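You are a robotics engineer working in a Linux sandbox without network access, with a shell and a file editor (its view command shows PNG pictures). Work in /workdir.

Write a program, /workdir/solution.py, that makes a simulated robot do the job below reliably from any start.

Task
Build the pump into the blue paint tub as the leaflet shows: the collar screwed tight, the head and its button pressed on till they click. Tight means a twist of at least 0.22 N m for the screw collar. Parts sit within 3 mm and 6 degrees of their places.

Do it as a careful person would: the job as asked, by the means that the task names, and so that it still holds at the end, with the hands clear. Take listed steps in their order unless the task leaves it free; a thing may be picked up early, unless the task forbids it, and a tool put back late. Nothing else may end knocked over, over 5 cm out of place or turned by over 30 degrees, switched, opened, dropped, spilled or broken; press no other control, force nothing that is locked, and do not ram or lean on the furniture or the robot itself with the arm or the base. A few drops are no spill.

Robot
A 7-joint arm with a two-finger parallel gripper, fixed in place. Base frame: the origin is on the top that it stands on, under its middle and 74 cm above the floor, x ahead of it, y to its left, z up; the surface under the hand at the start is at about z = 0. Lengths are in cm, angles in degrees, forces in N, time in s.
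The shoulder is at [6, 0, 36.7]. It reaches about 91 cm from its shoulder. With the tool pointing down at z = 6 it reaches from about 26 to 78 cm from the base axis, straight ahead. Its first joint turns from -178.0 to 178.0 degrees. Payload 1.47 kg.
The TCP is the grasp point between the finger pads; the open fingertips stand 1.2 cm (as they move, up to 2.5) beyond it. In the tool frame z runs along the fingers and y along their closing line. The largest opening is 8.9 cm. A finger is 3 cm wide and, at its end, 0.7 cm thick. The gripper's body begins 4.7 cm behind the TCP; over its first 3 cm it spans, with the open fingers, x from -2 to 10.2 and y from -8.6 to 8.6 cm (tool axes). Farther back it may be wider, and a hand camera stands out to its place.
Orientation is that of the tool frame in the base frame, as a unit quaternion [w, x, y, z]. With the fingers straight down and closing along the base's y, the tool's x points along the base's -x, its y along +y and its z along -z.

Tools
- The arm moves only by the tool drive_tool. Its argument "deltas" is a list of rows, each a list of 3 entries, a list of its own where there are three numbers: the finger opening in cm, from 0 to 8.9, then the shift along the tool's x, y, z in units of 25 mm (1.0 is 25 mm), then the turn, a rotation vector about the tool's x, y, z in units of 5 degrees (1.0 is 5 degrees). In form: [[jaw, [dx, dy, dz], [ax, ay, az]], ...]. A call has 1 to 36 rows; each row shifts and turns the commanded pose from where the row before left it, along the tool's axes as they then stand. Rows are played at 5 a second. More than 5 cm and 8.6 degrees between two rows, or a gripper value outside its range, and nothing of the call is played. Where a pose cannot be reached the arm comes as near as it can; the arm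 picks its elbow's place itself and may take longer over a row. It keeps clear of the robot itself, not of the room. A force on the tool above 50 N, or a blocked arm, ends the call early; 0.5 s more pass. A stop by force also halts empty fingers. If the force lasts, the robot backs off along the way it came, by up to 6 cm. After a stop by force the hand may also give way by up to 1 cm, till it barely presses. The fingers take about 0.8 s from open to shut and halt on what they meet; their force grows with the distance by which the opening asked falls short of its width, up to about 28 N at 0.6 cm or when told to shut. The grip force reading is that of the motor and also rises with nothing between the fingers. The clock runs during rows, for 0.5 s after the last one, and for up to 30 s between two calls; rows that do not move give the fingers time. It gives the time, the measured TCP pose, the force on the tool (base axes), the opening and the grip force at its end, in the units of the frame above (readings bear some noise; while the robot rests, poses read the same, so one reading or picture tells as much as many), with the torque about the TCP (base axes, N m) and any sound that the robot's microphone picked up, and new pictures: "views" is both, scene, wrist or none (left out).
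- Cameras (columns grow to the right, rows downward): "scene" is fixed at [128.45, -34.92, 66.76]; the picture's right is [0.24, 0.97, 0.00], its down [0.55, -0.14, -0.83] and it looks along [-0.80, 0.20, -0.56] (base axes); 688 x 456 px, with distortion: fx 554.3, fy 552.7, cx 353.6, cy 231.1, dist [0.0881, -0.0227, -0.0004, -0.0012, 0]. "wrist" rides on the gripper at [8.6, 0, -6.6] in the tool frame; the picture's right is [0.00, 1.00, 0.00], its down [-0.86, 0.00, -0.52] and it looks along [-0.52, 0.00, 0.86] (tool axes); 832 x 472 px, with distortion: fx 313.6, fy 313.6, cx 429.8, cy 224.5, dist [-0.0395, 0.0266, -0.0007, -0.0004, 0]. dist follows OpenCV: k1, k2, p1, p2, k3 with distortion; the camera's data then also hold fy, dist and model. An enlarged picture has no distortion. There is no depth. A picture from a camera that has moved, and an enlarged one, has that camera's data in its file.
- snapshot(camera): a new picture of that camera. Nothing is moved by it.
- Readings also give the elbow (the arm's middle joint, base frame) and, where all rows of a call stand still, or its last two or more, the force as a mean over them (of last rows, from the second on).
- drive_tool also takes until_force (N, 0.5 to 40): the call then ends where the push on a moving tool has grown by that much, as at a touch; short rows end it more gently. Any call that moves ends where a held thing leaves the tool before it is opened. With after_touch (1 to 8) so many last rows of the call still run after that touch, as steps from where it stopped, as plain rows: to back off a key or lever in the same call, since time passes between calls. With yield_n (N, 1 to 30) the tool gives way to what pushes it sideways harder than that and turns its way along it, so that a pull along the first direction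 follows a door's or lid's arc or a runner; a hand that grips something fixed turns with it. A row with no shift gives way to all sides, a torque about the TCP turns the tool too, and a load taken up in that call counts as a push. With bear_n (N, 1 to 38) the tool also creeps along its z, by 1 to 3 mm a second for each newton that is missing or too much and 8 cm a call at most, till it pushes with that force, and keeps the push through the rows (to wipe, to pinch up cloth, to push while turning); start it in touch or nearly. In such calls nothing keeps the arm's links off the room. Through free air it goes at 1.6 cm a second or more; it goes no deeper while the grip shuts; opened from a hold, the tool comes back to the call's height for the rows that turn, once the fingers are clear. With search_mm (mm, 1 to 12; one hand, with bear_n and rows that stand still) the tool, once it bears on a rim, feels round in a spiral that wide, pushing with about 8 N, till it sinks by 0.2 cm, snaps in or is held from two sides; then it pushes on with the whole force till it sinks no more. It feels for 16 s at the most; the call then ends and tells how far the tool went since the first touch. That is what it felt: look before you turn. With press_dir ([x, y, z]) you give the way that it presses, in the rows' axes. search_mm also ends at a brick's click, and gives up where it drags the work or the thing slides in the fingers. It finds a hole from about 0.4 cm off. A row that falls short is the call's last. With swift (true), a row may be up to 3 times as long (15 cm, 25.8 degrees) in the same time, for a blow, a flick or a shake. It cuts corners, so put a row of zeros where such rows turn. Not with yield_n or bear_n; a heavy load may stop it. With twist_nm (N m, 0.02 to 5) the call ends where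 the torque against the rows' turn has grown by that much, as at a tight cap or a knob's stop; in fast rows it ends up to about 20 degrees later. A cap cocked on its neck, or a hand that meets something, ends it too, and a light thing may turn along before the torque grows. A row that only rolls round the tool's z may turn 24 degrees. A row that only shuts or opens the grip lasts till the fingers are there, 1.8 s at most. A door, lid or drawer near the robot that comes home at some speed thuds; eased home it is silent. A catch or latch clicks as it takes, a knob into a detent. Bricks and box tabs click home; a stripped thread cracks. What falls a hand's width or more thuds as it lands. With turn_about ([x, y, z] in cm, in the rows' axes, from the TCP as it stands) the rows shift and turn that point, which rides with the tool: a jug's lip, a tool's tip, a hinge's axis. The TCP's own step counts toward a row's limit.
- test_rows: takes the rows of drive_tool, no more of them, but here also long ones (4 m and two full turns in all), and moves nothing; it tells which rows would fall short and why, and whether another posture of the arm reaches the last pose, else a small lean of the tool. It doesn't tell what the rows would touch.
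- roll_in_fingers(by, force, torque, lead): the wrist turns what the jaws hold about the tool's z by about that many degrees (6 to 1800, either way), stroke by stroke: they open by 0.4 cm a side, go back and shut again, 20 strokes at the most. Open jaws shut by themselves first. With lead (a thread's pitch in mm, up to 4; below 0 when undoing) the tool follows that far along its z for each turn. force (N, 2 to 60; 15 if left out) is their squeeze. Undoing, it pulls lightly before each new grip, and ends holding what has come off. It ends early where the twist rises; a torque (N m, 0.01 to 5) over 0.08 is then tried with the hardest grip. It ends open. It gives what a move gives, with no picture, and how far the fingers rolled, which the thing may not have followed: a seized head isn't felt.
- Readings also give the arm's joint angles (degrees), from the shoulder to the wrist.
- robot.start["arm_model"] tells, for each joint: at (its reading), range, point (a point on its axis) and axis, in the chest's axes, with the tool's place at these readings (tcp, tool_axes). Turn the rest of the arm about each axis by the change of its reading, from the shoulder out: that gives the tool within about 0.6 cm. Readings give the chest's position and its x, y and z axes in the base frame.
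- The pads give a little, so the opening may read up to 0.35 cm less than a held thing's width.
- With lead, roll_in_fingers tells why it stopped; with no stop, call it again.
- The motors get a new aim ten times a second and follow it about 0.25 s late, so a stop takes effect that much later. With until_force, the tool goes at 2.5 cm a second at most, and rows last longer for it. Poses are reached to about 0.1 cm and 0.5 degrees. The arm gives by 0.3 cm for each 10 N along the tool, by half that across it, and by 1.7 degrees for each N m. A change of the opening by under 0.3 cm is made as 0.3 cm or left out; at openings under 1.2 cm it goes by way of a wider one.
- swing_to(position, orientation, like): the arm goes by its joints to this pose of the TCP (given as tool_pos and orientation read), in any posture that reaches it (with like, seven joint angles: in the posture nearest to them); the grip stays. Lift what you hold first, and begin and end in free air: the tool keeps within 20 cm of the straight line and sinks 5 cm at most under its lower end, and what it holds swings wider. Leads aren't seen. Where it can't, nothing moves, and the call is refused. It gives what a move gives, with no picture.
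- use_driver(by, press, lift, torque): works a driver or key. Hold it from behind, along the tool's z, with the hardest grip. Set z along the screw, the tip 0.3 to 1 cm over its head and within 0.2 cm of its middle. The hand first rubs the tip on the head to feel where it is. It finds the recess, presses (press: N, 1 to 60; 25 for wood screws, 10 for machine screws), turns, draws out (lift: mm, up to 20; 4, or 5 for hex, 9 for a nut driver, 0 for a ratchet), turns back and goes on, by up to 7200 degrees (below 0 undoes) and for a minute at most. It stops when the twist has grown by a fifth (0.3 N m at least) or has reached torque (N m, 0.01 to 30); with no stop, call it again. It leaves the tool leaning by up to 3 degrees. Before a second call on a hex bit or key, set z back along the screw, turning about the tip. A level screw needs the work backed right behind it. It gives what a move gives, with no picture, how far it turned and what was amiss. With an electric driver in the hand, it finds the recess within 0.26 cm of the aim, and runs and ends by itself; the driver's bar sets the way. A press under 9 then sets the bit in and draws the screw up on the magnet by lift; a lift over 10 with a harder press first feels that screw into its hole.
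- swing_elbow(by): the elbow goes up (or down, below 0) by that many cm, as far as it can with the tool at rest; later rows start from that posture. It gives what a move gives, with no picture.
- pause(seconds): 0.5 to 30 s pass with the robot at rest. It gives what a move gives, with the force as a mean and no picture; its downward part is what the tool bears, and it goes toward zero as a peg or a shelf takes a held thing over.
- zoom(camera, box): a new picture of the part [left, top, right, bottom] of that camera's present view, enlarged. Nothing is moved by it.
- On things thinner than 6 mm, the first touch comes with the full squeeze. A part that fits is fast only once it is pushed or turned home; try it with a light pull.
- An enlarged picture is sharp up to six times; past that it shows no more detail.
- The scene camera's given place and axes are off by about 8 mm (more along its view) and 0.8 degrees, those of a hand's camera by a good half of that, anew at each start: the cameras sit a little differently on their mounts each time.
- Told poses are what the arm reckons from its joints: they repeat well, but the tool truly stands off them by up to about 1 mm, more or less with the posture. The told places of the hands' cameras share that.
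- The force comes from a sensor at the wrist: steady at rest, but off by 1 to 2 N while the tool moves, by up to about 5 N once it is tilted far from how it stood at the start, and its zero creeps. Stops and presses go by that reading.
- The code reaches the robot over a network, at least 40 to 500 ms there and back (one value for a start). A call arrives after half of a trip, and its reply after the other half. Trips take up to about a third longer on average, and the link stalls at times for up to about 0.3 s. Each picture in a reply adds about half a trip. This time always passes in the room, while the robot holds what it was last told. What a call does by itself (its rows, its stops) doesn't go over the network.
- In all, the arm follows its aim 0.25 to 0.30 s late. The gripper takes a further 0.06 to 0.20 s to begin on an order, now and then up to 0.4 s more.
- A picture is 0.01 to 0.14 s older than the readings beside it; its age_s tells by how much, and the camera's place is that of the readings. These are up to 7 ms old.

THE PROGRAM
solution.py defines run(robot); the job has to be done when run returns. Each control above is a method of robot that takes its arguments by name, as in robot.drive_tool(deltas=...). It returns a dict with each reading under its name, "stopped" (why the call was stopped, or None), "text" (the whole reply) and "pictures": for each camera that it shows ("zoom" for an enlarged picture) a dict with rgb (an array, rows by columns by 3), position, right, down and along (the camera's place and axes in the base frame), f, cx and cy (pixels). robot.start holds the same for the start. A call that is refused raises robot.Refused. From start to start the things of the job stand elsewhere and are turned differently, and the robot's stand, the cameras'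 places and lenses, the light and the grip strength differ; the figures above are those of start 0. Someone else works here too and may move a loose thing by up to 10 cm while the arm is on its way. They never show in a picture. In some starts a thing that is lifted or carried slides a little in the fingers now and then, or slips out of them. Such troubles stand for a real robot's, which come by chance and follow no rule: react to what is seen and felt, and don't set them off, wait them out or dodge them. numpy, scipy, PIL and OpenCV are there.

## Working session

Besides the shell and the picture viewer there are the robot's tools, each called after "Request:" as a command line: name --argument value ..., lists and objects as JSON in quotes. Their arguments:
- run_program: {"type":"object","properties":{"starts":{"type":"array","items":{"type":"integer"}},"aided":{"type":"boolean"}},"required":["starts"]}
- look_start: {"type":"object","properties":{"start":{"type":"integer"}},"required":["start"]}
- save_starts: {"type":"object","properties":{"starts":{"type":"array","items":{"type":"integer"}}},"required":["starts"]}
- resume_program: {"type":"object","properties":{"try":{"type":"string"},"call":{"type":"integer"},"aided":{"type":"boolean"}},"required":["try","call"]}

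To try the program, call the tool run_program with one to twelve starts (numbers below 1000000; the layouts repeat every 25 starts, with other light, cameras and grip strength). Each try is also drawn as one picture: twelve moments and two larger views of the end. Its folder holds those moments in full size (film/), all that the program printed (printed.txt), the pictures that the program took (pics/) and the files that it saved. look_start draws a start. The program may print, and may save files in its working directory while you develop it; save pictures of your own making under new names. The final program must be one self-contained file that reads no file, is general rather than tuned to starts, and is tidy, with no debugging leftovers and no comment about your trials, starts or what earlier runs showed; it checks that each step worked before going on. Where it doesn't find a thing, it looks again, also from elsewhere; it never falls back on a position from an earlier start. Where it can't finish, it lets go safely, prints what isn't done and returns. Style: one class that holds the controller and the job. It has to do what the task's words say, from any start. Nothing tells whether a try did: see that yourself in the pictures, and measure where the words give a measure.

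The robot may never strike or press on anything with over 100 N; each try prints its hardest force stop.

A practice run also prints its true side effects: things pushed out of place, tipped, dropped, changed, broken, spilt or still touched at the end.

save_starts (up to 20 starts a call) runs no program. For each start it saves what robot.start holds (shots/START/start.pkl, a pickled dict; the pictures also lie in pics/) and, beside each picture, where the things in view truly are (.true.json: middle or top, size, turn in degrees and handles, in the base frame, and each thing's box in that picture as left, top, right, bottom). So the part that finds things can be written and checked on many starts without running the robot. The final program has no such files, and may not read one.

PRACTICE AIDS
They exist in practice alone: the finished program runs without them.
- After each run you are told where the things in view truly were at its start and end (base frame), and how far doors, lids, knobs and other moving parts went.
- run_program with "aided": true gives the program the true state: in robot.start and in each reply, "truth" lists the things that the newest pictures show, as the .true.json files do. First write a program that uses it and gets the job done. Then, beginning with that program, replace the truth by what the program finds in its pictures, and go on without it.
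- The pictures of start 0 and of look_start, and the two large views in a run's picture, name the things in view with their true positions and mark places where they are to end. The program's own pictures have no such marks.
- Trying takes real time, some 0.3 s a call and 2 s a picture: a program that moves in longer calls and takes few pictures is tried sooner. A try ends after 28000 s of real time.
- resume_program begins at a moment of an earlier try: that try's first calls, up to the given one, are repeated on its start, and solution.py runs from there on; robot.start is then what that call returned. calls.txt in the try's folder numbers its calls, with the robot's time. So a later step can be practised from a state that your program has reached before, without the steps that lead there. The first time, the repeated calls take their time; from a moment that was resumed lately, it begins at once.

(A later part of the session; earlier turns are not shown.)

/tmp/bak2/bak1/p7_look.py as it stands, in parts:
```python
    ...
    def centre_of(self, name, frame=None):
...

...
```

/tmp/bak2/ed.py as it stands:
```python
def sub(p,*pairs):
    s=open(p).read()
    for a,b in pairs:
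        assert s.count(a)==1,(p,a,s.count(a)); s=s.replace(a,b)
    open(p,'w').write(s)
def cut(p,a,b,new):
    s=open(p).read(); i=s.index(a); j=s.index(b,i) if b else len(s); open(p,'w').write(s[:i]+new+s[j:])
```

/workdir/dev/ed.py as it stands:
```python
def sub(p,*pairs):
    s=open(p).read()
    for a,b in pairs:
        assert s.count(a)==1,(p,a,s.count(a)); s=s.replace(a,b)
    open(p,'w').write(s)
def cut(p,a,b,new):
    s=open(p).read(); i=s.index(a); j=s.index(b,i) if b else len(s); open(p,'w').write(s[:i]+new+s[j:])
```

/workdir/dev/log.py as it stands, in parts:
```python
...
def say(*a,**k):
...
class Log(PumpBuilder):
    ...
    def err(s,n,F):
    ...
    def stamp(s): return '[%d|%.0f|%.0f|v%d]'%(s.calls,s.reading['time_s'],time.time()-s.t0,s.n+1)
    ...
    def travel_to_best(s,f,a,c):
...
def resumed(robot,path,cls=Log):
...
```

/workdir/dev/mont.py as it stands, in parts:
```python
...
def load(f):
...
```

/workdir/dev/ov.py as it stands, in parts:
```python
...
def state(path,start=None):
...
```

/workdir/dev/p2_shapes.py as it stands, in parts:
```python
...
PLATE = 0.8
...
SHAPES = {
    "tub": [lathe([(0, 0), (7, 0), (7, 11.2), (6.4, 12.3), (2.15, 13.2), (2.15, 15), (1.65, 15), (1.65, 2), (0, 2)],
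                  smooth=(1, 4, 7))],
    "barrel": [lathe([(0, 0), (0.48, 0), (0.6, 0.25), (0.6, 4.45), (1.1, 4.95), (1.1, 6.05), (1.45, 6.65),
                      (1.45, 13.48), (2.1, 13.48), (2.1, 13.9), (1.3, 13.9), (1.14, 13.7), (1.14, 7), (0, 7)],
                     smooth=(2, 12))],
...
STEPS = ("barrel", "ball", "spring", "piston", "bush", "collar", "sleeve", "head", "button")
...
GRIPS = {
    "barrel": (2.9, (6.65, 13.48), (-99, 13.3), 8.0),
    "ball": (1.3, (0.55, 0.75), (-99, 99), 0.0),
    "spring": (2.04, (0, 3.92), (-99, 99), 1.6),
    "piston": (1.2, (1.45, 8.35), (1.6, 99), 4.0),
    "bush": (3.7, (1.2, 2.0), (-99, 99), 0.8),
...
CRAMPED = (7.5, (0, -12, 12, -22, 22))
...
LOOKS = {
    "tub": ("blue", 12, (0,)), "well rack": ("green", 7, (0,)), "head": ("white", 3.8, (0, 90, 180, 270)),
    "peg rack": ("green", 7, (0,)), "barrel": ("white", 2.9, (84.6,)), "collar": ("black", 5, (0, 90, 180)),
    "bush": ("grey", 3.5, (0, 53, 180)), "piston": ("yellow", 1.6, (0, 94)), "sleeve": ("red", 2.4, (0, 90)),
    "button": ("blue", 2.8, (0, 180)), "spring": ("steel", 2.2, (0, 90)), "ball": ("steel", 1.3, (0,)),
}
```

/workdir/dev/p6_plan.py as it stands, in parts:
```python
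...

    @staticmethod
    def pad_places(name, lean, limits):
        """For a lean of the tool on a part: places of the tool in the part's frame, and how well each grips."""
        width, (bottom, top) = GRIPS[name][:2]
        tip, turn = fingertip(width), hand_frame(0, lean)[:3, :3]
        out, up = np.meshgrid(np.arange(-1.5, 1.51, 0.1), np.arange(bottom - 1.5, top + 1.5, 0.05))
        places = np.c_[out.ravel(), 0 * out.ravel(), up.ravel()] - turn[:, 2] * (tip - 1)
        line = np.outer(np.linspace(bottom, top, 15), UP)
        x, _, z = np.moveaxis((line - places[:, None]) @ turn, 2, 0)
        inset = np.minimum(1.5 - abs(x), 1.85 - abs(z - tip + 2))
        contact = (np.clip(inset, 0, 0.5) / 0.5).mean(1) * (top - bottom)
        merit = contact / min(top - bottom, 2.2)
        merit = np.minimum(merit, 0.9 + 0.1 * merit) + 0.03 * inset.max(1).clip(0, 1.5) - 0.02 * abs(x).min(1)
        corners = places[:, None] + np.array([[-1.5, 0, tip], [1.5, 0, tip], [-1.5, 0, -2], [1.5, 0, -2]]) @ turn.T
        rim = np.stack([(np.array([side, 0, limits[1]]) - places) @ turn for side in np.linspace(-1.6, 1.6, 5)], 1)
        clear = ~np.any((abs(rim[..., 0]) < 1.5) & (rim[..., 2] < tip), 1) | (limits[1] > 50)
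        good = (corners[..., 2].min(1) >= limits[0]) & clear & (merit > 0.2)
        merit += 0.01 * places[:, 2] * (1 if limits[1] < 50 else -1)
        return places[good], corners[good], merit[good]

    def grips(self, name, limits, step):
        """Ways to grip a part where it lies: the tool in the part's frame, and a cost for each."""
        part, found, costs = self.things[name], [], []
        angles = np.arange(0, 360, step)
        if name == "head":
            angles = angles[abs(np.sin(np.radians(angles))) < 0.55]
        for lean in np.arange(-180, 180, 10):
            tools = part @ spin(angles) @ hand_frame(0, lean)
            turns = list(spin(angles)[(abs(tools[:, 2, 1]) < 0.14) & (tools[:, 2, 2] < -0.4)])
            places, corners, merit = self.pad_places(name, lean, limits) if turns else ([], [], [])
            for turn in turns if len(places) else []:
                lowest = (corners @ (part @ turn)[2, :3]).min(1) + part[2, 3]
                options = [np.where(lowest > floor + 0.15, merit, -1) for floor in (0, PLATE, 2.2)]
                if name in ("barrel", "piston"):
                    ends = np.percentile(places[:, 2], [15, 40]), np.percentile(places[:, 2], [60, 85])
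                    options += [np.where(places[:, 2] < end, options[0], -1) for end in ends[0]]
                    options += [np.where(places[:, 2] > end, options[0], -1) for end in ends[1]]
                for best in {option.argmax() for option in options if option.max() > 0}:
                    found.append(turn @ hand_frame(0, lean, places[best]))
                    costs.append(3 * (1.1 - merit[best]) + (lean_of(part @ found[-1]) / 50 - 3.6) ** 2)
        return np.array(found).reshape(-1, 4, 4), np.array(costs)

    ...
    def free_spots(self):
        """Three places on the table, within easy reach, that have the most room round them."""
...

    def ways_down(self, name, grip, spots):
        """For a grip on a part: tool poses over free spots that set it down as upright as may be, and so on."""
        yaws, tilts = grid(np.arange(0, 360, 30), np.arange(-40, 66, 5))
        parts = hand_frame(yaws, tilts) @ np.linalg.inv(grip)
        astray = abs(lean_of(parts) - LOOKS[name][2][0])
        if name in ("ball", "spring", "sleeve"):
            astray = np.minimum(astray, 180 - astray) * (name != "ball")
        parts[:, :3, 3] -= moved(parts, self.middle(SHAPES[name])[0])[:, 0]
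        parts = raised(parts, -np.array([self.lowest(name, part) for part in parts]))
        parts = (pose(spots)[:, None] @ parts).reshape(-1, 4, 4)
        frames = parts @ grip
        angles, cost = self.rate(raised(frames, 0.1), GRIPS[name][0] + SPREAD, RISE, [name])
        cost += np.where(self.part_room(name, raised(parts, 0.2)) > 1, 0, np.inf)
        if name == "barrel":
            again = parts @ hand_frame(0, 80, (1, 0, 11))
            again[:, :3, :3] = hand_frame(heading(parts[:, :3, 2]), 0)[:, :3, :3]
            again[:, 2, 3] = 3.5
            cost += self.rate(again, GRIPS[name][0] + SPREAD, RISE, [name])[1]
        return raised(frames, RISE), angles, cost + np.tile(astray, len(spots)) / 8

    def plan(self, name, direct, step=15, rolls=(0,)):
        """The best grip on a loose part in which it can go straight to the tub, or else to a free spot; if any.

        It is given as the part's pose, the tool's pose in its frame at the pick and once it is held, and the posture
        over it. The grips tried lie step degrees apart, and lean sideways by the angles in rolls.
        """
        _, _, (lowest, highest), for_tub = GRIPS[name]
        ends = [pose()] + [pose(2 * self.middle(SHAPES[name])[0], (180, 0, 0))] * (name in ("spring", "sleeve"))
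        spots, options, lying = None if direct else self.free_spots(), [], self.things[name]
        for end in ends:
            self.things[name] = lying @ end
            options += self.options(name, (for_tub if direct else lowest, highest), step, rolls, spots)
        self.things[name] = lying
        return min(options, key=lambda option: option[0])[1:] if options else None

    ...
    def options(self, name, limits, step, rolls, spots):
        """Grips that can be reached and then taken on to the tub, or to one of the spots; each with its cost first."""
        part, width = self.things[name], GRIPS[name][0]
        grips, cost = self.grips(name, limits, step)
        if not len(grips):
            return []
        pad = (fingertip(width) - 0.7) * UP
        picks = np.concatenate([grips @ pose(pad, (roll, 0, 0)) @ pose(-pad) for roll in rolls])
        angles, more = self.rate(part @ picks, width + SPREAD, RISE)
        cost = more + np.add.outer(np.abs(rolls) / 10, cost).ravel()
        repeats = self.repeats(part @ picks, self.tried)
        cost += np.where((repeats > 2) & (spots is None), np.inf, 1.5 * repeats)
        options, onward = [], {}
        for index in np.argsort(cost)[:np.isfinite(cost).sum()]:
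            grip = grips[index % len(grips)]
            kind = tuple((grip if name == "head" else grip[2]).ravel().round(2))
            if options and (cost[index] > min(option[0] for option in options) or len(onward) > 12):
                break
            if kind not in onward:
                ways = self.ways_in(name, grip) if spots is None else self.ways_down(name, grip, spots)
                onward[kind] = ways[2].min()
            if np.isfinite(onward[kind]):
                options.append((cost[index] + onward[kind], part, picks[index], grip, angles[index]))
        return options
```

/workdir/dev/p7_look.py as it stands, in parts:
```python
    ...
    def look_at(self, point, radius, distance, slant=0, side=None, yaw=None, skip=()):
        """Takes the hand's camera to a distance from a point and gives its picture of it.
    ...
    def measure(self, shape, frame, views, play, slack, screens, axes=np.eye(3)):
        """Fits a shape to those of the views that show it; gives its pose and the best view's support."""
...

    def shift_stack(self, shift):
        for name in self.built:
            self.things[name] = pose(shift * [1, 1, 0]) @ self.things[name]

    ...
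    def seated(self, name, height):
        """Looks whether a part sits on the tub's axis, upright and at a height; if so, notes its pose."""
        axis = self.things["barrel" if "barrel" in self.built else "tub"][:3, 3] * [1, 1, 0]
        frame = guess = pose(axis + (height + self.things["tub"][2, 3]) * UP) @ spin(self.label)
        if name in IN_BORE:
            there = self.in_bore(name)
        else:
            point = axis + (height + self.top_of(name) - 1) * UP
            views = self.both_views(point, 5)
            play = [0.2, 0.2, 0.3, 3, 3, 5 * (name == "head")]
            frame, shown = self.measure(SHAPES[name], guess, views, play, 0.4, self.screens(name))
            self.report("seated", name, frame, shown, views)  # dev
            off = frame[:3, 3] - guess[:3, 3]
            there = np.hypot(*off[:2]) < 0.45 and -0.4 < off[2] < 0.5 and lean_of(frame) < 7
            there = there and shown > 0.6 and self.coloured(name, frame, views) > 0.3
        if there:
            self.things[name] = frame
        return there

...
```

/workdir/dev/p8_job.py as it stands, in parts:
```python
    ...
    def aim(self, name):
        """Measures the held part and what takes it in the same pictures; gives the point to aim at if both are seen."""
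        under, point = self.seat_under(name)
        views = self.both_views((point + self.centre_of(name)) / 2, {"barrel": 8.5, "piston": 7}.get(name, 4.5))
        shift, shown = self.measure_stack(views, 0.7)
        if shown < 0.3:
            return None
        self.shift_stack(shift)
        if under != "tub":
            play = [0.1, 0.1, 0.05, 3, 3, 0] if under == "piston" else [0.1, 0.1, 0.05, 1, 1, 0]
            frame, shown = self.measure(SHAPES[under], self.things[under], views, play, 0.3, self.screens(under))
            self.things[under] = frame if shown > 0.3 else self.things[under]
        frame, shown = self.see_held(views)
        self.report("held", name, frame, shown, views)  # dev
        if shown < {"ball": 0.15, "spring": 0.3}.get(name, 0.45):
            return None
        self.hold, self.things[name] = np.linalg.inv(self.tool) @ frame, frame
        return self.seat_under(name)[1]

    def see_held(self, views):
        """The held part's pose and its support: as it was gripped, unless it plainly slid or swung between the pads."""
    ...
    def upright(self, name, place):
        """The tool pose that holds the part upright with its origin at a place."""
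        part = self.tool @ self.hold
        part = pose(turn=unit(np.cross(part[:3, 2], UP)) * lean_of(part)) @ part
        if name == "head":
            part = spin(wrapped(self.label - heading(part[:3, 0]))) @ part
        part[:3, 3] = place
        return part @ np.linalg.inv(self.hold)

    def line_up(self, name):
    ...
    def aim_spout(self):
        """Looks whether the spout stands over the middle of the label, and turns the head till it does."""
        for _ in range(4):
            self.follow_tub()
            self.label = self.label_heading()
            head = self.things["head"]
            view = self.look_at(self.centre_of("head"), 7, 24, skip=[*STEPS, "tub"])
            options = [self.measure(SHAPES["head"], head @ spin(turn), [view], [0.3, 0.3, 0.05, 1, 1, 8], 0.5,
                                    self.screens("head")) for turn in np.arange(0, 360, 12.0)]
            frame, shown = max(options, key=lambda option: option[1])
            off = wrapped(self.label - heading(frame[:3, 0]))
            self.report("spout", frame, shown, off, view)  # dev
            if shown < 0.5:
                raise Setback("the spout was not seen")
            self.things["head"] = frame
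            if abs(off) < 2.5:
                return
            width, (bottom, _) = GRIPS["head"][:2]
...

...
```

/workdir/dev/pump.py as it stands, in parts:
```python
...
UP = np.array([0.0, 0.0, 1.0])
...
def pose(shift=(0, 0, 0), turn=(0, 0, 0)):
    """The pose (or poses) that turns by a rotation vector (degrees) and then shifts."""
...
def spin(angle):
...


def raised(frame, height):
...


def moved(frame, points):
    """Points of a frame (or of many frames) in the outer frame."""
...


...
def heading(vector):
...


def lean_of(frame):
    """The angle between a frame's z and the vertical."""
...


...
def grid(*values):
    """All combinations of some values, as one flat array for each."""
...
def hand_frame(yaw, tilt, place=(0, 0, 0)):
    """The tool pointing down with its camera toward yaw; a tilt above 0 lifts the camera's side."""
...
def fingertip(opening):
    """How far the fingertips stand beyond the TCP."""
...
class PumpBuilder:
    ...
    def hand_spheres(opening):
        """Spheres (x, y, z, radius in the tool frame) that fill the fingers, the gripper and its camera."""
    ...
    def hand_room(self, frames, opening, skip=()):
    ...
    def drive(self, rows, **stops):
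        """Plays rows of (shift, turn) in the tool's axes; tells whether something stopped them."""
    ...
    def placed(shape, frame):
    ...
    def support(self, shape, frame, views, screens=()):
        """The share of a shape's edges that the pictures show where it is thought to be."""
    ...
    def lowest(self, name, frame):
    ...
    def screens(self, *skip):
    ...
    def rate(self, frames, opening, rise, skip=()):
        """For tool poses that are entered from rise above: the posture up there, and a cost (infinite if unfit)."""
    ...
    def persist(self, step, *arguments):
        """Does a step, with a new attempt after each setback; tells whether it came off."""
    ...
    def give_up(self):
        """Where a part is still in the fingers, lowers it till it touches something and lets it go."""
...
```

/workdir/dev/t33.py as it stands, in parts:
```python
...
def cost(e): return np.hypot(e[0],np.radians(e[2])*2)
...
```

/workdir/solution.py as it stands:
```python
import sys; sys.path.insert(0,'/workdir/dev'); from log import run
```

View /workdir/viz/a.png

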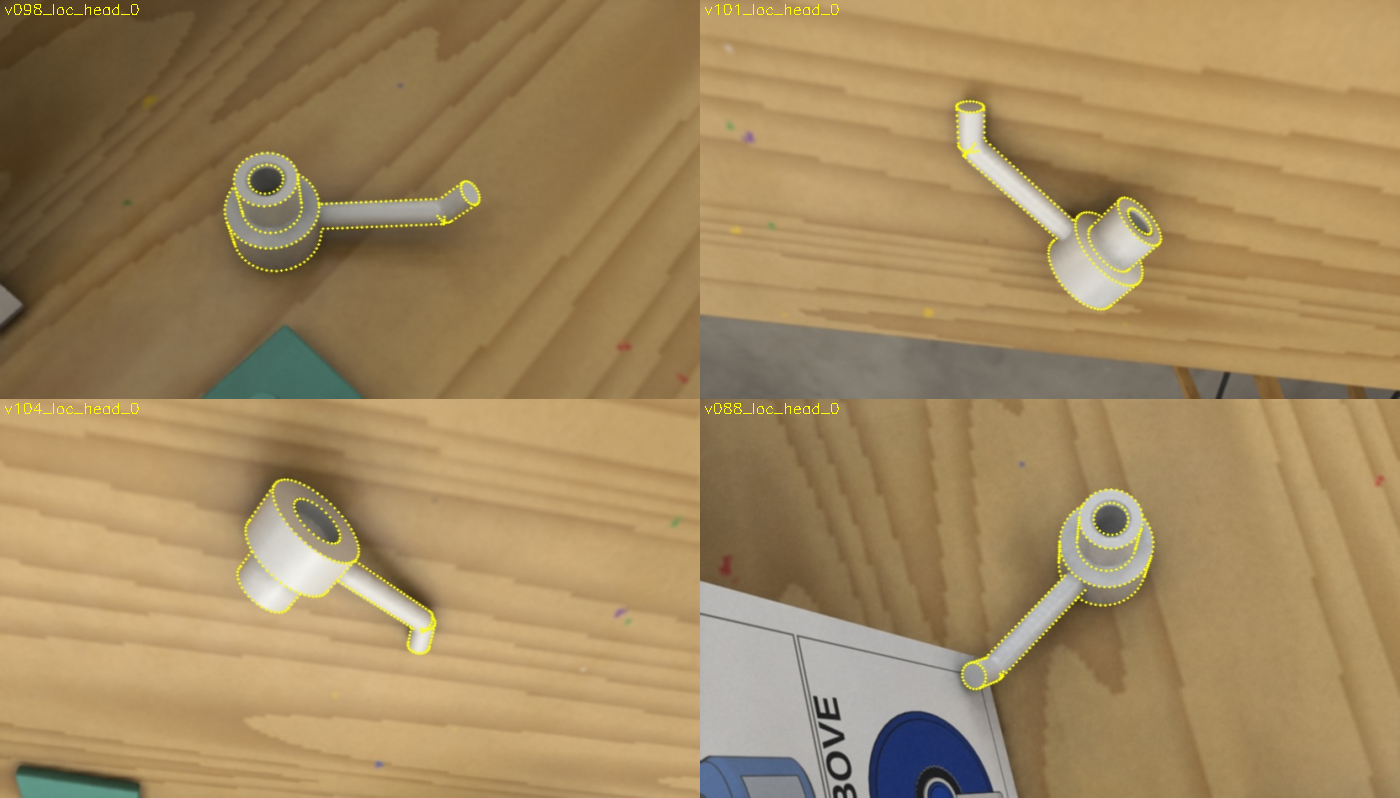

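```bash
cd /workdir/dev && python - <<'E'
from ed import *
sub('p6_plan.py',
('''        """For a lean of the tool on a part: places of the tool in the part's frame, and how well each grips."""
''','''        """For a lean of the tool on a part: places of the tool in the part's frame, and how well each grips.

        limits holds the heights on the part between which the fingers stay, and the least merit of a grip.
        """
'''),
('''& clear & (merit > 0.2)''','''& clear & (merit > limits[2])'''),
('''    def grips(self, name, limits, step):''','''    @staticmethod
    def past_spout(grips):
        """Whether the fingers, with the tool at these poses in the head's frame, shut past its spout."""
        x, y, z = np.moveaxis(moved(np.linalg.inv(grips), np.linspace([1.9, 0, 2.45], [7, 0, 2.1], 18)), -1, 0)
        beside = np.hypot(np.maximum(abs(x) - 1.5, 0), np.maximum(z - fingertip(GRIPS["head"][0]), 0)) > 0.62
        return np.all(beside | (abs(y) < 1.2) | (abs(y) > 5), -1)

    def grips(self, name, limits, step):'''),
('''        if name == "head":
            angles = angles[abs(np.sin(np.radians(angles))) < 0.55]
''',''),
('''                options = [np.where(lowest > floor + 0.15, merit, -1) for floor in (0, PLATE, 2.2)]
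''','''                clear = self.past_spout(turn @ hand_frame(0, lean, places)) if name == "head" else True
                options = [np.where(clear & (lowest > floor + 0.15), merit, -1) for floor in (0, PLATE, 2.2)]
'''),
('''    def ways_down(self, name, grip, spots):''','''    @staticmethod
    def astray(name, parts):
        """A cost for setting a part down in these poses: none if it stands as it should, some if on the way to that."""
        lean = lean_of(parts)
        if name in ("ball", "spring", "sleeve"):
            return np.minimum(lean, 180 - lean) / 8 * (name != "ball")
        if name == "head":  # from a slant it falls any way; laid on its side, it stays
            return np.where(lean < 20, lean, 60 + abs(lean - 80) + 90 * abs(parts[..., 2, 0])) / 8
        return abs(lean - LOOKS[name][2][0]) / 8

    def ways_down(self, name, grip, spots):'''),
('''        yaws, tilts = grid(np.arange(0, 360, 30), np.arange(-40, 66, 5))
        parts = hand_frame(yaws, tilts) @ np.linalg.inv(grip)
        astray = abs(lean_of(parts) - LOOKS[name][2][0])
        if name in ("ball", "spring", "sleeve"):
            astray = np.minimum(astray, 180 - astray) * (name != "ball")
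''','''        parts = hand_frame(*grid(np.arange(0, 360, 30), TILTS)) @ np.linalg.inv(grip)
'''),
('''angles, cost + np.tile(astray, len(spots)) / 8''','''angles, cost + self.astray(name, parts)'''),
('''        spots, options, lying = None if direct else self.free_spots(), [], self.things[name]
''','''        limits = (for_tub, highest, 0.6 if name == "head" else 0.2) if direct else (lowest, highest, 0.1)
        spots, options, lying = None if direct else self.free_spots(), [], self.things[name]
'''),
('''self.options(name, (for_tub if direct else lowest, highest), step, rolls, spots)''','''self.options(name, limits, step, rolls, spots)'''),
('''        options, onward = [], {}
        for index in np.argsort(cost)[:np.isfinite(cost).sum()]:
''','''        astray = self.astray(name, hand_frame(0, TILTS)[:, None] @ np.linalg.inv(grips)).min(0)
        least, options, onward = cost + np.tile(astray, len(rolls)) * (spots is not None), [], {}
        for index in np.argsort(least)[:np.isfinite(cost).sum()]:
'''),
('''(cost[index] > min(option[0]''','''(least[index] > min(option[0]'''))
sub('p2_shapes.py',('''STILL = ''','''TILTS = np.arange(-40, 66, 5)
STILL = '''))
sub('p7_look.py',('''    def shift_stack(self, shift):''','''    def measure_part(self, name, frame, views, play, slack):
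        """Fits a part to the views; the head also at other turns about its axis, till its spout fits too."""
        best = None, -1.0
        for turn in sorted(np.arange(-180, 180, 10.0), key=abs) if name == "head" else [0.0]:
            if best[1] < 0.72:
                found = self.measure(SHAPES[name], frame @ spin(turn), views, play, slack, self.screens(name))
                best = max(best, found, key=lambda each: each[1])
        return best

    def shift_stack(self, shift):'''),
('''            play = [0.2, 0.2, 0.3, 3, 3, 5 * (name == "head")]
            frame, shown = self.measure(SHAPES[name], guess, views, play, 0.4, self.screens(name))
''','''            frame, shown = self.measure_part(name, guess, views, [0.2, 0.2, 0.3, 3, 3, 8 * (name == "head")], 0.4)
'''))
sub('p8_job.py',('''            head = self.things["head"]
            view = self.look_at(self.centre_of("head"), 7, 24, skip=[*STEPS, "tub"])
            options = [self.measure(SHAPES["head"], head @ spin(turn), [view], [0.3, 0.3, 0.05, 1, 1, 8], 0.5,
                                    self.screens("head")) for turn in np.arange(0, 360, 12.0)]
            frame, shown = max(options, key=lambda option: option[1])
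''','''            view = self.look_at(self.centre_of("head"), 7, 24, skip=[*STEPS, "tub"])
            frame, shown = self.measure_part("head", self.things["head"], [view], [0.3, 0.3, 0.05, 1, 1, 8], 0.5)
'''),
('''        frame, shown = self.see_held(views)
''','''        if name == "head":
            frame = self.measure_part(name, self.things[name], views, [0.2, 0.2, 0.2, 2, 2, 8], 0.3)[0]
            self.hold = self.hold @ spin(heading(frame[:3, 0] @ self.things[name][:3, :3]))
        frame, shown = self.see_held(views)
'''))
E
cat > t34.py <<'E'
from ov import *
for f in ('021_start39/v102_plan_head','021_start39/v099_plan_head','021_start37/v089_plan_head','021_start37/v092_plan_head','021_start39/v095_plan_head','021_start37/v085_plan_head'):
    b,V,T=state('/workdir/runs/'+f+'.pkl'); print(f,'lean %.0f'%lean_of(b.things['head']))
    for direct,*fine in ((True,),(False,),(True,*CRAMPED),(False,*CRAMPED)):
        t=time.time(); p=b.plan('head',direct,*fine)
        print('  ',direct,bool(fine),'%.1fs'%(time.time()-t),end=' ')
        if not p: print(); continue
        part,pick,grip,ang=p
        print('lean in part %.0f'%(180-lean_of(grip)),'closing',grip[:3,1],'at',grip[:3,3],'tool lean %.0f'%(180-lean_of(part@pick)),'gap %.2f'%b.hand_room((part@pick)[None],5.4)[0],ang.round())
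        if not direct:
            b.held='head'; F,A,C=b.ways_down('head',grip,b.free_spots()); k=C.argmin(); P=F[k]@np.linalg.inv(grip); print('      down lean %.0f spout el %.0f tool lean %.0f cost %.1f'%(lean_of(P),np.degrees(np.arcsin(P[2,0])),180-lean_of(F[k]),C[k]))
        break
E
OMP_NUM_THREADS=1 python t34.py
```

```text
021_start39/v102_plan_head lean 90
   True False 0.1s 
   False False 0.6s lean in part 50 closing [ 0.97 -0.26  0.  ] at [-0.46 -1.73  4.46] tool lean 40 gap 0.63 [-31.  32.  -0. 119.  56.  51.  44.]
      down lean 0 spout el -0 tool lean 50 cost 0.4
021_start39/v099_plan_head lean 180
   True False 0.1s 
   False False 2.0s lean in part 140 closing [-0.87 -0.5  -0.  ] at [-0.56  0.96  0.21] tool lean 40 gap 0.67 [  44.   59.  -21.   90.   -2.   -4. -149.]
      down lean 80 spout el -29 tool lean 60 cost 13.4
021_start37/v089_plan_head lean 180
   True False 0.1s 
   False False 2.3s lean in part 120 closing [-0.87  0.5  -0.  ] at [-0.71 -1.24  0.49] tool lean 60 gap 0.77 [ -25.   76.   -0.   52.   89.   37. -114.]
      down lean 80 spout el -29 tool lean 40 cost 13.2
021_start37/v092_plan_head lean 180
   True False 0.1s 
   False False 2.6s lean in part 140 closing [ 0.87 -0.5  -0.  ] at [-0.56 -0.96  0.21] tool lean 40 gap 0.67 [ 34.  35.  -0. 114.  47.  57.  36.]
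      down lean 80 spout el -29 tool lean 60 cost 13.6
021_start39/v095_plan_head lean 3
   True False 0.6s lean in part 0 closing [ 0. -1.  0.] at [0.   0.   3.42] tool lean 3 gap 0.73 [23. 53. -0. 70.  1. 60. 27.]
021_start37/v085_plan_head lean 3
   True False 0.6s lean in part 0 closing [ 0.5  -0.87  0.  ] at [0.   0.   3.42] tool lean 3 gap 0.73 [-12.  54.  -0.  68.   1.  61.  -2.]
```

```bash
cd /workdir/dev && cat > t35.py <<'E'
from log import *
for f in sorted(glob.glob('/workdir/runs/025_*/v*_held_head.pkl')+glob.glob('/workdir/runs/019_*/v*_held_head.pkl')):
    b,V,T=state(f); b.truth=T; t=time.time()
    fr,sh=b.measure_part('head',b.things['head'],V,[0.2,0.2,0.2,2,2,8],0.3); t1=time.time()-t
    b.hold=b.hold@spin(heading(fr[:3,0]@b.things['head'][:3,:3])); F,s=b.see_held(V)
    print(f[-32:],'%.2f %.2f'%(sh,s),Log.err(b,'head',F),'%.1fs %.1fs'%(t1,time.time()-t))
for f in sorted(glob.glob('/workdir/runs/025_*/v*_seat_head.pkl')):
    b,V,T=state(f); b.truth=T; t=time.time()
    g=pose(b.things['barrel'][:3,3]*[1,1,0]+(19.6+b.things['tub'][2,3])*UP)@spin(b.label)
    F,s=b.measure_part('head',g,V,[0.2,0.2,0.3,3,3,8],0.4)
    print(f[-32:],'%.2f'%s,Log.err(b,'head',F),'%.1fs'%(time.time()-t))
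E
OMP_NUM_THREADS=1 python t35.py; grep -n '== head\|== collar\|== button' ../runs/025_*/log.txt
```

```text
s/019_start27/v057_held_head.pkl 0.74 0.74 err [-0.04 -0.04 -0.02] lean 2/1 yaw 0.4 0.1s 2.1s
s/019_start38/v053_held_head.pkl 0.76 0.77 err [0.01 0.09 0.06] lean 0/0 yaw -0.0 0.1s 1.3s
s/019_start40/v050_held_head.pkl 0.85 0.86 err [ 0.09 -0.01  0.13] lean 1/2 yaw -0.6 0.1s 1.0s
s/019_start41/v052_held_head.pkl 0.80 0.79 err [-0.09 -0.02 -0.07] lean 1/1 yaw -0.2 0.1s 1.0s
s/019_start42/v052_held_head.pkl 0.92 0.92 err [-0.08 -0.02  0.04] lean 1/2 yaw 0.2 0.1s 1.0s
s/019_start43/v050_held_head.pkl 0.79 0.80 err [ 0.02 -0.01 -0.1 ] lean 2/2 yaw -0.4 0.1s 1.0s
s/025_start54/v054_held_head.pkl 0.76 0.77 err [ 0.12 -0.02  0.03] lean 0/1 yaw -0.7 0.1s 0.6s
s/025_start56/v049_held_head.pkl 0.81 0.78 err [0.03 0.   0.19] lean 1/1 yaw 0.0 0.1s 0.6s
s/025_start58/v050_held_head.pkl 0.83 0.76 err [-0.01  0.07 -0.07] lean 0/1 yaw 0.6 0.1s 0.6s
s/025_start61/v049_held_head.pkl 0.77 0.74 err [ 0.04 -0.09  0.01] lean 2/2 yaw -0.3 0.1s 2.1s
s/025_start61/v050_held_head.pkl 0.75 0.68 err [-0.66  5.23 -0.07] lean 0/1 yaw 115.8 3.0s 4.7s
s/025_start62/v051_held_head.pkl 0.81 0.81 err [ 0.1  -0.07 -0.17] lean 0/0 yaw 0.3 0.1s 1.1s
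s/025_start64/v050_held_head.pkl 0.78 0.77 err [ 0.01 -0.05  0.01] lean 2/2 yaw 1.0 0.3s 2.0s
s/025_start54/v055_seat_head.pkl 0.93 err [ 0.13 -0.03  0.04] lean 1/1 yaw 0.4 0.2s
s/025_start54/v056_seat_head.pkl 0.92 err [ 0.12 -0.01  0.03] lean 1/1 yaw 0.4 0.2s
s/025_start56/v050_seat_head.pkl 0.96 err [ 0.07 -0.03  0.22] lean 1/2 yaw 1.1 0.2s
s/025_start56/v051_seat_head.pkl 0.95 err [ 0.07 -0.03  0.22] lean 1/2 yaw 1.1 0.2s
s/025_start58/v051_seat_head.pkl 0.94 err [-0.03  0.1   0.05] lean 1/2 yaw -0.1 0.2s
s/025_start58/v052_seat_head.pkl 0.93 err [-0.02  0.1   0.04] lean 1/2 yaw -0.1 0.2s
s/025_start61/v051_seat_head.pkl 0.80 err [ 0.22 -0.02  0.02] lean 3/3 yaw 4.4 0.2s
s/025_start61/v052_seat_head.pkl 0.80 err [ 0.23 -0.01  0.02] lean 2/3 yaw 4.6 0.2s
s/025_start62/v052_seat_head.pkl 0.94 err [ 0.13 -0.04 -0.09] lean 2/1 yaw 0.2 0.2s
s/025_start62/v053_seat_head.pkl 0.95 err [ 0.13 -0.02 -0.1 ] lean 2/1 yaw 0.1 0.2s
s/025_start64/v051_seat_head.pkl 0.86 err [-0.14  0.02 -0.26] lean 2/2 yaw 0.7 0.4s
s/025_start64/v052_seat_head.pkl 0.87 err [-0.11  0.01 -0.22] lean 2/2 yaw 0.8 0.4s
s/025_start64/v053_seat_head.pkl 0.78 err [ 0.01 -0.04 -0.03] lean 1/2 yaw 0.9 0.4s
s/025_start64/v054_seat_head.pkl 0.76 err [ 0.   -0.04 -0.03] lean 2/2 yaw 0.9 0.3s
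../runs/025_start54/log.txt:72:[284|377|468|v36] == collar
../runs/025_start54/log.txt:106:[443|647|853|v49] == head
../runs/025_start54/log.txt:121:[518|739|1062|v57] == button
../runs/025_start56/log.txt:66:[261|393|478|v32] == collar
../runs/025_start56/log.txt:100:[410|679|880|v45] == head
../runs/025_start56/log.txt:114:[487|788|1125|v52] == button
../runs/025_start56/log.txt:120:[509|823|1150|v56] == button
../runs/025_start58/log.txt:66:[250|330|410|v33] == collar
../runs/025_start58/log.txt:100:[411|618|831|v46] == head
../runs/025_start58/log.txt:114:[494|726|1108|v53] == button
../runs/025_start61/log.txt:67:[260|403|466|v32] == collar
../runs/025_start61/log.txt:101:[408|691|856|v45] == head
../runs/025_start61/log.txt:117:[488|814|1135|v53] == button
../runs/025_start61/log.txt:123:[511|854|1162|v57] == button
../runs/025_start62/log.txt:68:[281|347|439|v33] == collar
../runs/025_start62/log.txt:102:[435|603|848|v47] == head
../runs/025_start62/log.txt:116:[507|685|1032|v54] == button
../runs/025_start64/log.txt:65:[261|365|443|v32] == collar
../runs/025_start64/log.txt:99:[421|639|878|v46] == head
../runs/025_start64/log.txt:118:[497|734|1092|v55] == button
```

```bash
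cd /workdir/dev && python - <<'E'
from ed import *
cut('p7_look.py','''    def measure_part(self''','''    def shift_stack''','''    def measure_part(self, name, frame, views, play, slack):
        """Fits a part to the views; the head also at other turns about its axis, till its spout fits too."""
        shape, screens, best = SHAPES[name], self.screens(name), (-1.0, None, 0.0)
        if name != "head":
            return self.measure(shape, frame, views, play, slack, screens)
        for turn in sorted(np.arange(-180, 180, 4.0), key=abs):
            if best[0] < 0.7:
                fitted, shown = self.measure(shape, frame @ spin(turn), views, play, slack, screens)
                hiding = screens + self.placed(shape[:1], fitted)
                spout = max(self.support(shape[1:], fitted, [view], hiding) for view in views)
                best = max(best, (min(shown, spout) - abs(turn) / 1000, fitted, shown), key=lambda each: each[0])
        return best[1:]

''')
E
OMP_NUM_THREADS=1 python t35.py
```

```text
s/019_start27/v057_held_head.pkl 0.74 0.74 err [-0.04 -0.04 -0.02] lean 2/1 yaw 0.4 0.2s 2.3s
s/019_start38/v053_held_head.pkl 0.76 0.77 err [0.01 0.09 0.06] lean 0/0 yaw -0.0 14.8s 16.0s
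s/019_start40/v050_held_head.pkl 0.85 0.86 err [ 0.09 -0.01  0.13] lean 1/2 yaw -0.6 0.2s 1.1s
s/019_start41/v052_held_head.pkl 0.80 0.79 err [-0.09 -0.02 -0.07] lean 1/1 yaw -0.2 0.2s 1.1s
s/019_start42/v052_held_head.pkl 0.92 0.92 err [-0.08 -0.02  0.04] lean 1/2 yaw 0.2 0.2s 1.2s
s/019_start43/v050_held_head.pkl 0.79 0.80 err [ 0.02 -0.01 -0.1 ] lean 2/2 yaw -0.4 0.2s 1.1s
s/025_start54/v054_held_head.pkl 0.76 0.77 err [ 0.12 -0.02  0.03] lean 0/1 yaw -0.7 0.1s 0.5s
s/025_start56/v049_held_head.pkl 0.81 0.78 err [0.03 0.   0.19] lean 1/1 yaw 0.0 0.1s 0.6s
s/025_start58/v050_held_head.pkl 0.83 0.76 err [-0.01  0.07 -0.07] lean 0/1 yaw 0.6 0.1s 0.6s
s/025_start61/v049_held_head.pkl 0.77 0.74 err [ 0.04 -0.09  0.01] lean 2/2 yaw -0.3 0.2s 2.1s
s/025_start61/v050_held_head.pkl 0.81 0.82 err [-0.1  -0.1  -0.07] lean 0/1 yaw 0.1 0.3s 1.2s
s/025_start62/v051_held_head.pkl 0.81 0.81 err [ 0.1  -0.07 -0.17] lean 0/0 yaw 0.3 0.1s 1.0s
s/025_start64/v050_held_head.pkl 0.78 0.76 err [-0.04 -0.03 -0.04] lean 1/2 yaw 1.1 1.0s 2.8s
s/025_start54/v055_seat_head.pkl 0.93 err [ 0.13 -0.03  0.04] lean 1/1 yaw 0.4 0.2s
s/025_start54/v056_seat_head.pkl 0.92 err [ 0.12 -0.01  0.03] lean 1/1 yaw 0.4 0.2s
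s/025_start56/v050_seat_head.pkl 0.96 err [ 0.07 -0.03  0.22] lean 1/2 yaw 1.1 0.2s
s/025_start56/v051_seat_head.pkl 0.95 err [ 0.07 -0.03  0.22] lean 1/2 yaw 1.1 0.2s
s/025_start58/v051_seat_head.pkl 0.94 err [-0.03  0.1   0.05] lean 1/2 yaw -0.1 0.2s
s/025_start58/v052_seat_head.pkl 0.93 err [-0.02  0.1   0.04] lean 1/2 yaw -0.1 0.2s
s/025_start61/v051_seat_head.pkl 0.92 err [ 0.04 -0.17  0.01] lean 3/3 yaw 0.2 0.4s
s/025_start61/v052_seat_head.pkl 0.92 err [ 0.04 -0.16  0.01] lean 3/3 yaw 0.2 0.4s
s/025_start62/v052_seat_head.pkl 0.94 err [ 0.13 -0.04 -0.09] lean 2/1 yaw 0.2 0.2s
s/025_start62/v053_seat_head.pkl 0.95 err [ 0.13 -0.02 -0.1 ] lean 2/1 yaw 0.1 0.2s
s/025_start64/v051_seat_head.pkl 0.85 err [-0.13  0.02 -0.25] lean 2/2 yaw 0.7 0.8s
s/025_start64/v052_seat_head.pkl 0.87 err [-0.11  0.   -0.21] lean 2/2 yaw 0.8 0.8s
s/025_start64/v053_seat_head.pkl 0.78 err [ 0.   -0.04 -0.02] lean 2/2 yaw 0.9 0.8s
s/025_start64/v054_seat_head.pkl 0.77 err [ 0.   -0.04 -0.02] lean 2/2 yaw 0.9 0.8s
```

```bash
cd /workdir/dev && python - <<'E'
from ed import *
sub('p7_look.py',("            if best[0] < 0.7:\n","            if best[0] < max(0.45, 0.7 - abs(turn) / 100):\n"))
E
cat > rdrop.py <<'E'
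from log import *
import json
CFG=json.load(open('/workdir/dev/cfg.json'))
class Drop(Log):
    """Forces drops: jobs maps a part to a list of (mode, tilt, height)."""
    jobs=CFG['jobs']
    def pick(s,n,*a):
        todo=s.jobs.get(n); mode=todo[0][0] if todo else None
        if mode=='early':
            glide=s.glide
            def short(T,speed=10,**k):
                if s.held and speed==6: s.glide=glide; return glide(raised(s.tool,todo[0][2]),6)
                return glide(T,speed,**k)
            s.glide=short
        try: super().pick(n,*a)
        finally: s.__dict__.pop('glide',None)
        if not todo: return
        mode,tilt,up=todo.pop(0)
        if mode=='none': return
        if mode in('table','roll'):
            sp=s.free_spots()[0]; yaws=np.arange(0,360,15.)
            F=hand_frame(yaws,tilt,sp+8*UP) if mode=='table' else hand_frame(yaws,0,sp+12*UP)@pose(turn=(tilt,0,0))
            A,C=s.rate(F,s.width,4,[n]); s.travel_to_best(raised(F,4),A,C)
            low=min(s.lowest(n,s.things[n])-up,s.hand_room(s.tool[None],s.width+2,[n])[0] if 0 else (moved(s.tool,s.hand_spheres(s.width+2)[:,:3])[:,2]-s.hand_spheres(s.width+2)[:,3]).min()-.5)
            s.glide(raised(s.tool,-low))
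        say(s.stamp(),'FORCED DROP',n,mode,tilt,s.things[n][:3,3].round(1),'low %.1f'%s.lowest(n,s.things[n]))
        z=[[0,0,0],[0,0,0]]
        s.robot.drive_tool(deltas=[[min(8.9,s.width+2),*z]]*3); s.glide(raised(s.tool,5)) if 0 else None
        up_=(s.tool[2,:3]*.8).tolist(); s.robot.drive_tool(deltas=[[min(8.9,s.width+2),up_,[0,0,0]]]*3); s.robot.drive_tool(deltas=[[0,*z]]*3)
        s.drive([STILL])
def run(robot):
    b=resumed(robot,glob.glob(CFG['pkl'])[0],Drop)
    try:
        for n in STEPS:
            if n in b.built or n not in CFG['steps']: continue
            b.tried,b.near_seat,b.clicked=[],False,False
            if not b.persist(b.build_in,n): pump.print('FAILED',n); b.give_up(); return
        if 'spout' in CFG['steps']: pump.print('spout',b.persist(b.aim_spout))
        pump.print('DONE')
    except Exception: pump.print(traceback.format_exc())
E
cat > cfg.json <<'E'
{"pkl":"/workdir/runs/025_start58/v046_begin_head.pkl","steps":["head","button","spout"],"jobs":{"head":[["roll",70,2]],"button":[["roll",75,4]]}}
E
ls ../runs/025_start58/*begin_head*; echo "import sys; sys.path.insert(0,'/workdir/dev'); from rdrop import run" > ../solution.py
```

```text
../runs/025_start58/v046_begin_head.pkl
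```

Request:
resume_program --try "025_start58" --call 411 --aided true

```text
start 58: the program ran to its end; ended at 1659 s after 691 calls; force stops 0; side effects: none; picture: runs/026_start58/film.png
truly, at the start (base frame, cm): blue paint tub middle [57.1, -16.8, 7.5], turned 38.0 degrees; pump barrel middle [37.3, -5.3, 2.3], turned -10.0 degrees; valve ball middle [27.6, 3.1, 0.7], turned -41.0 degrees; pump spring middle [70.3, -25.2, 2.8], turned 26.0 degrees; pump piston middle [35.0, 16.6, 4.3], turned 88.0 degrees; guide bush middle [73.2, -36.5, 1.0], turned -25.0 degrees; lock sleeve middle [61.1, -5.1, 1.3], turned 73.0 degrees; screw collar middle [40.9, -14.7, 1.5], turned -37.0 degrees; pump head middle [76.2, -23.2, 5.6], turned 47.0 degrees; blue button middle [54.2, -0.6, 0.9], turned 57.0 degrees; well rack middle [41.7, 2.1, 2.4], turned -45.0 degrees; peg rack middle [68.4, -26.8, 2.7], turned -43.0 degrees
truly, at the end (base frame, cm): blue paint tub middle [57.2, -16.8, 7.5], turned 32.0 degrees; lock sleeve middle [57.3, -16.7, 17.9], turned -91.0 degrees; screw collar middle [57.2, -16.8, 15.1], turned 112.0 degrees; pump head middle [59.0, -19.4, 21.3], turned 32.0 degrees; blue button middle [36.8, -28.6, 1.5], turned -14.0 degrees; peg rack middle [68.4, -26.8, 2.7], turned -43.0 degrees; well rack middle [41.7, 2.1, 2.4], turned -45.0 degrees
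[37|676|58|v5] setback: the head slipped in the fingers or out of them
[152|829|388|v16] setback: the button slipped in the fingers or out of them
[237|960|507|v21] setback: the button was not found
[328|1099|634|v26] setback: the button was not found
[418|1237|753|v31] setback: the button was not found
[505|1375|865|v36] setback: the button was not found
[594|1514|976|v41] setback: the button was not found
[685|1659|1081|v46] setback: the button was not found
[685|1659|1081|v46] FAILED button
```

```bash
cd /workdir; head -52 runs/026_start58/log.txt | cut -c1-230; ls runs/026_start58 | grep -E 'loc_button.*jpg' | head -8
```

```text
[1|620|1|v1] == head
   stack ['scene'] [-0.21 -0.09] 0.43 err [ 0.07  0.14 -0.05] 
[10|631|11|v2] label -58.3 err -0.2
[16|640|22|v2] locate head 1.33 ['0.89@2', '0.34@1', '0.25@92'] [ 73.9  -20.87   3.86] err [ 0.05  0.12 -0.08] lean 2/3 yaw 0.0
   plan head direct  lean 10 [-0.04  0.01  3.65] 0.6s
[20|648|29|v4] pick head sup 0.89 d 0.09 err [ 0.    0.1  -0.02] lean 3/3 yaw 0.1 tool lean 8
[33|670|53|v5] FORCED DROP head roll 70 [ 34.9 -30.2   4.5] low 3.3
[37|676|58|v5] !! setback: the head slipped in the fingers or out of them
[38|678|59|v5] == head
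   stack ['scene'] [-0.01 -0.01] 0.54 err [ 0.26  0.22 -0.05] 
[48|689|71|v6] label -58.3 err -0.2
[54|698|82|v6] locate head 1.36 ['0.88@0', '0.36@171', '0.34@86'] [ 36.51 -31.01  -0.08] err [ 0.05  0.11 -0.07] lean 0/0 yaw 0.9
   plan head direct  lean 0 [ 0.   -0.    3.42] 0.6s
[58|708|90|v8] pick head sup 0.90 d 0.08 err [-0.02  0.12 -0.05] lean 0/0 yaw 0.9 tool lean 0
   stack ['scene'] [-0.01 -0.01] 0.52 err [ 0.27  0.22 -0.05] 
   stack ['wrist', 'scene'] [-0.01 -0.  ] 0.75 err [ 0.26  0.22 -0.05] 
[77|730|123|v9] held head sup ['0.79', '0.50'] err [-0.04  0.11 -0.07] lean 0/0 yaw 0.1 slid [ 0.   -0.01 -0.05] [ 0.  0. -0.] | piston err [0.06 0.11 0.03] lean 0/0
 24.13/3 24.07/4 24.03/6 23.99/7 23.97/8 23.94/9 23.91/11 23.87/12 23.50/9   entry [0. 0.] z 20.07 [-0.6  0.2  8.7] None
 23.50/10 23.53/11 23.52/14 23.52/15 23.51/17 23.49/18 23.45/20 23.43/21 23.42/22 23.40/23 23.42/25 23.39/26 23.38/27 23.35/28 23.32/30   heard snap drive_tool
 22.80/24   lowered z 19.37 want 20.10 [-1.1  0.3 24.1] None
[119|785|342|v10] seated head 0.92/0.89 [-0.11 -0.05 19.6 ] err [-0.02  0.06 -0.01] lean 3/3 yaw -0.4
[121|785|345|v11] seated head 0.91/0.89 [-0.11 -0.04 19.6 ] err [-0.02  0.07 -0.01] lean 3/3 yaw -0.4
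[121|785|345|v12] == button
   stack ['scene'] [-0.   -0.01] 0.52 err [ 0.16  0.21 -0.05] 
[128|794|355|v13] locate button 1.36 ['0.85@0', '0.55@180'] [54.16 -0.41 -0.06] err [-0.04  0.19 -0.11] lean 0/0
   plan button direct  lean 0 [0.   0.   3.28] 0.3s
[132|800|360|v15] pick button sup 0.83 d 0.09 err [-0.09  0.12 -0.11] lean 0/0 tool lean 0
[148|823|384|v16] FORCED DROP button roll 75 [ 36.4 -30.5   5.3] low 4.0
[152|829|388|v16] !! setback: the button slipped in the fingers or out of them
[153|831|390|v16] == button
   stack ['scene'] [ 0.   -0.02] 0.59 err [ 0.17  0.21 -0.05] 
[160|839|399|v17] locate button 0.56 ['0.44@0', '0.37@180', '0.34@180'] [ 36.77 -28.66  -0.02] err [-0.03 -0.06 -0.67] lean 0/90
[166|847|408|v18] locate button 0.89 ['0.25@180', '0.24@0', '0.24@180'] [ 36.63 -28.74   1.7 ] err [-0.17 -0.14 -0.65] lean 180/90
[185|874|435|v19] locate button 0.77 ['0.24@0', '0.21@180'] [ 36.56 -28.39   0.01] err [-0.24  0.21 -0.64] lean 0/90
   REFUSED swing_to it found no way there; nothing moved [-57.  -9.  -0.  90.  -3.  84.  11.] [-86. -51.   0. 124.  -9.  94.  33.] [  4. -24.  55.]
[237|960|507|v20] locate button 0.68 ['0.43@0', '0.35@180', '0.35@180'] [ 36.96 -28.07   0.05] err [ 0.16  0.53 -0.6 ] lean 0/90
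[237|960|507|v21] !! setback: the button was not found
[237|960|507|v21] == button
   stack ['scene'] [ 0.   -0.02] 0.59 err [ 0.17  0.21 -0.05] 
[244|969|517|v22] locate button 0.75 ['0.37@0', '0.33@180', '0.32@180'] [ 36.94 -27.99  -0.01] err [ 0.14  0.61 -0.66] lean 0/90
[253|982|531|v23] locate button 0.76 ['0.29@180', '0.29@0', '0.27@180'] [ 36.83 -27.75   1.7 ] err [ 0.03  0.85 -0.65] lean 180/90
[276|1013|561|v24] locate button 0.73 ['0.24@180', '0.23@180', '0.21@0'] [ 36.41 -28.35   1.71] err [-0.39  0.25 -0.64] lean 180/90
   REFUSED swing_to it found no way there; nothing moved [-57.  -9.  -1.  91.  -3.  84.  11.] [-86. -51.   0. 124.  -9.  94.  33.] [  4. -24.  55.]
[328|1099|634|v25] locate button 0.68 ['0.41@0', '0.36@180', '0.30@180'] [ 36.96 -28.04   0.02] err [ 0.16  0.56 -0.63] lean 0/90
[328|1099|634|v26] !! setback: the button was not found
[328|1099|634|v26] == button
   stack ['scene'] [ 0.01 -0.02] 0.59 err [ 0.17  0.21 -0.05] 
[335|1109|644|v27] locate button 0.63 ['0.37@180', '0.31@0'] [ 36.93 -27.77   1.72] err [ 0.13  0.83 -0.63] lean 180/90
[344|1120|656|v28] locate button 0.75 ['0.28@0', '0.28@180', '0.25@180'] [ 36.86 -27.87  -0.01] err [ 0.06  0.73 -0.66] lean 0/90
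[366|1152|684|v29] locate button 0.66 ['0.28@180', '0.28@180', '0.25@0'] [ 36.45 -28.06   1.69] err [-0.35  0.54 -0.66] lean 180/90
   REFUSED swing_to it found no way there; nothing moved [-53.  -9.  -4.  90.  -4.  84.  12.] [-86. -51.   0. 124.  -9.  94.  33.] [  4. -24.  55.]
[418|1237|753|v30] locate button 0.69 ['0.44@0', '0.35@180', '0.32@180'] [ 36.98 -28.02   0.02] err [ 0.18  0.58 -0.63] lean 0/90
v013_loc_button_0.jpg
v017_loc_button_0.jpg
v018_loc_button_0.jpg
v019_loc_button_0.jpg
v020_loc_button_0.jpg
v022_loc_button_0.jpg
v023_loc_button_0.jpg
v024_loc_button_0.jpg
```

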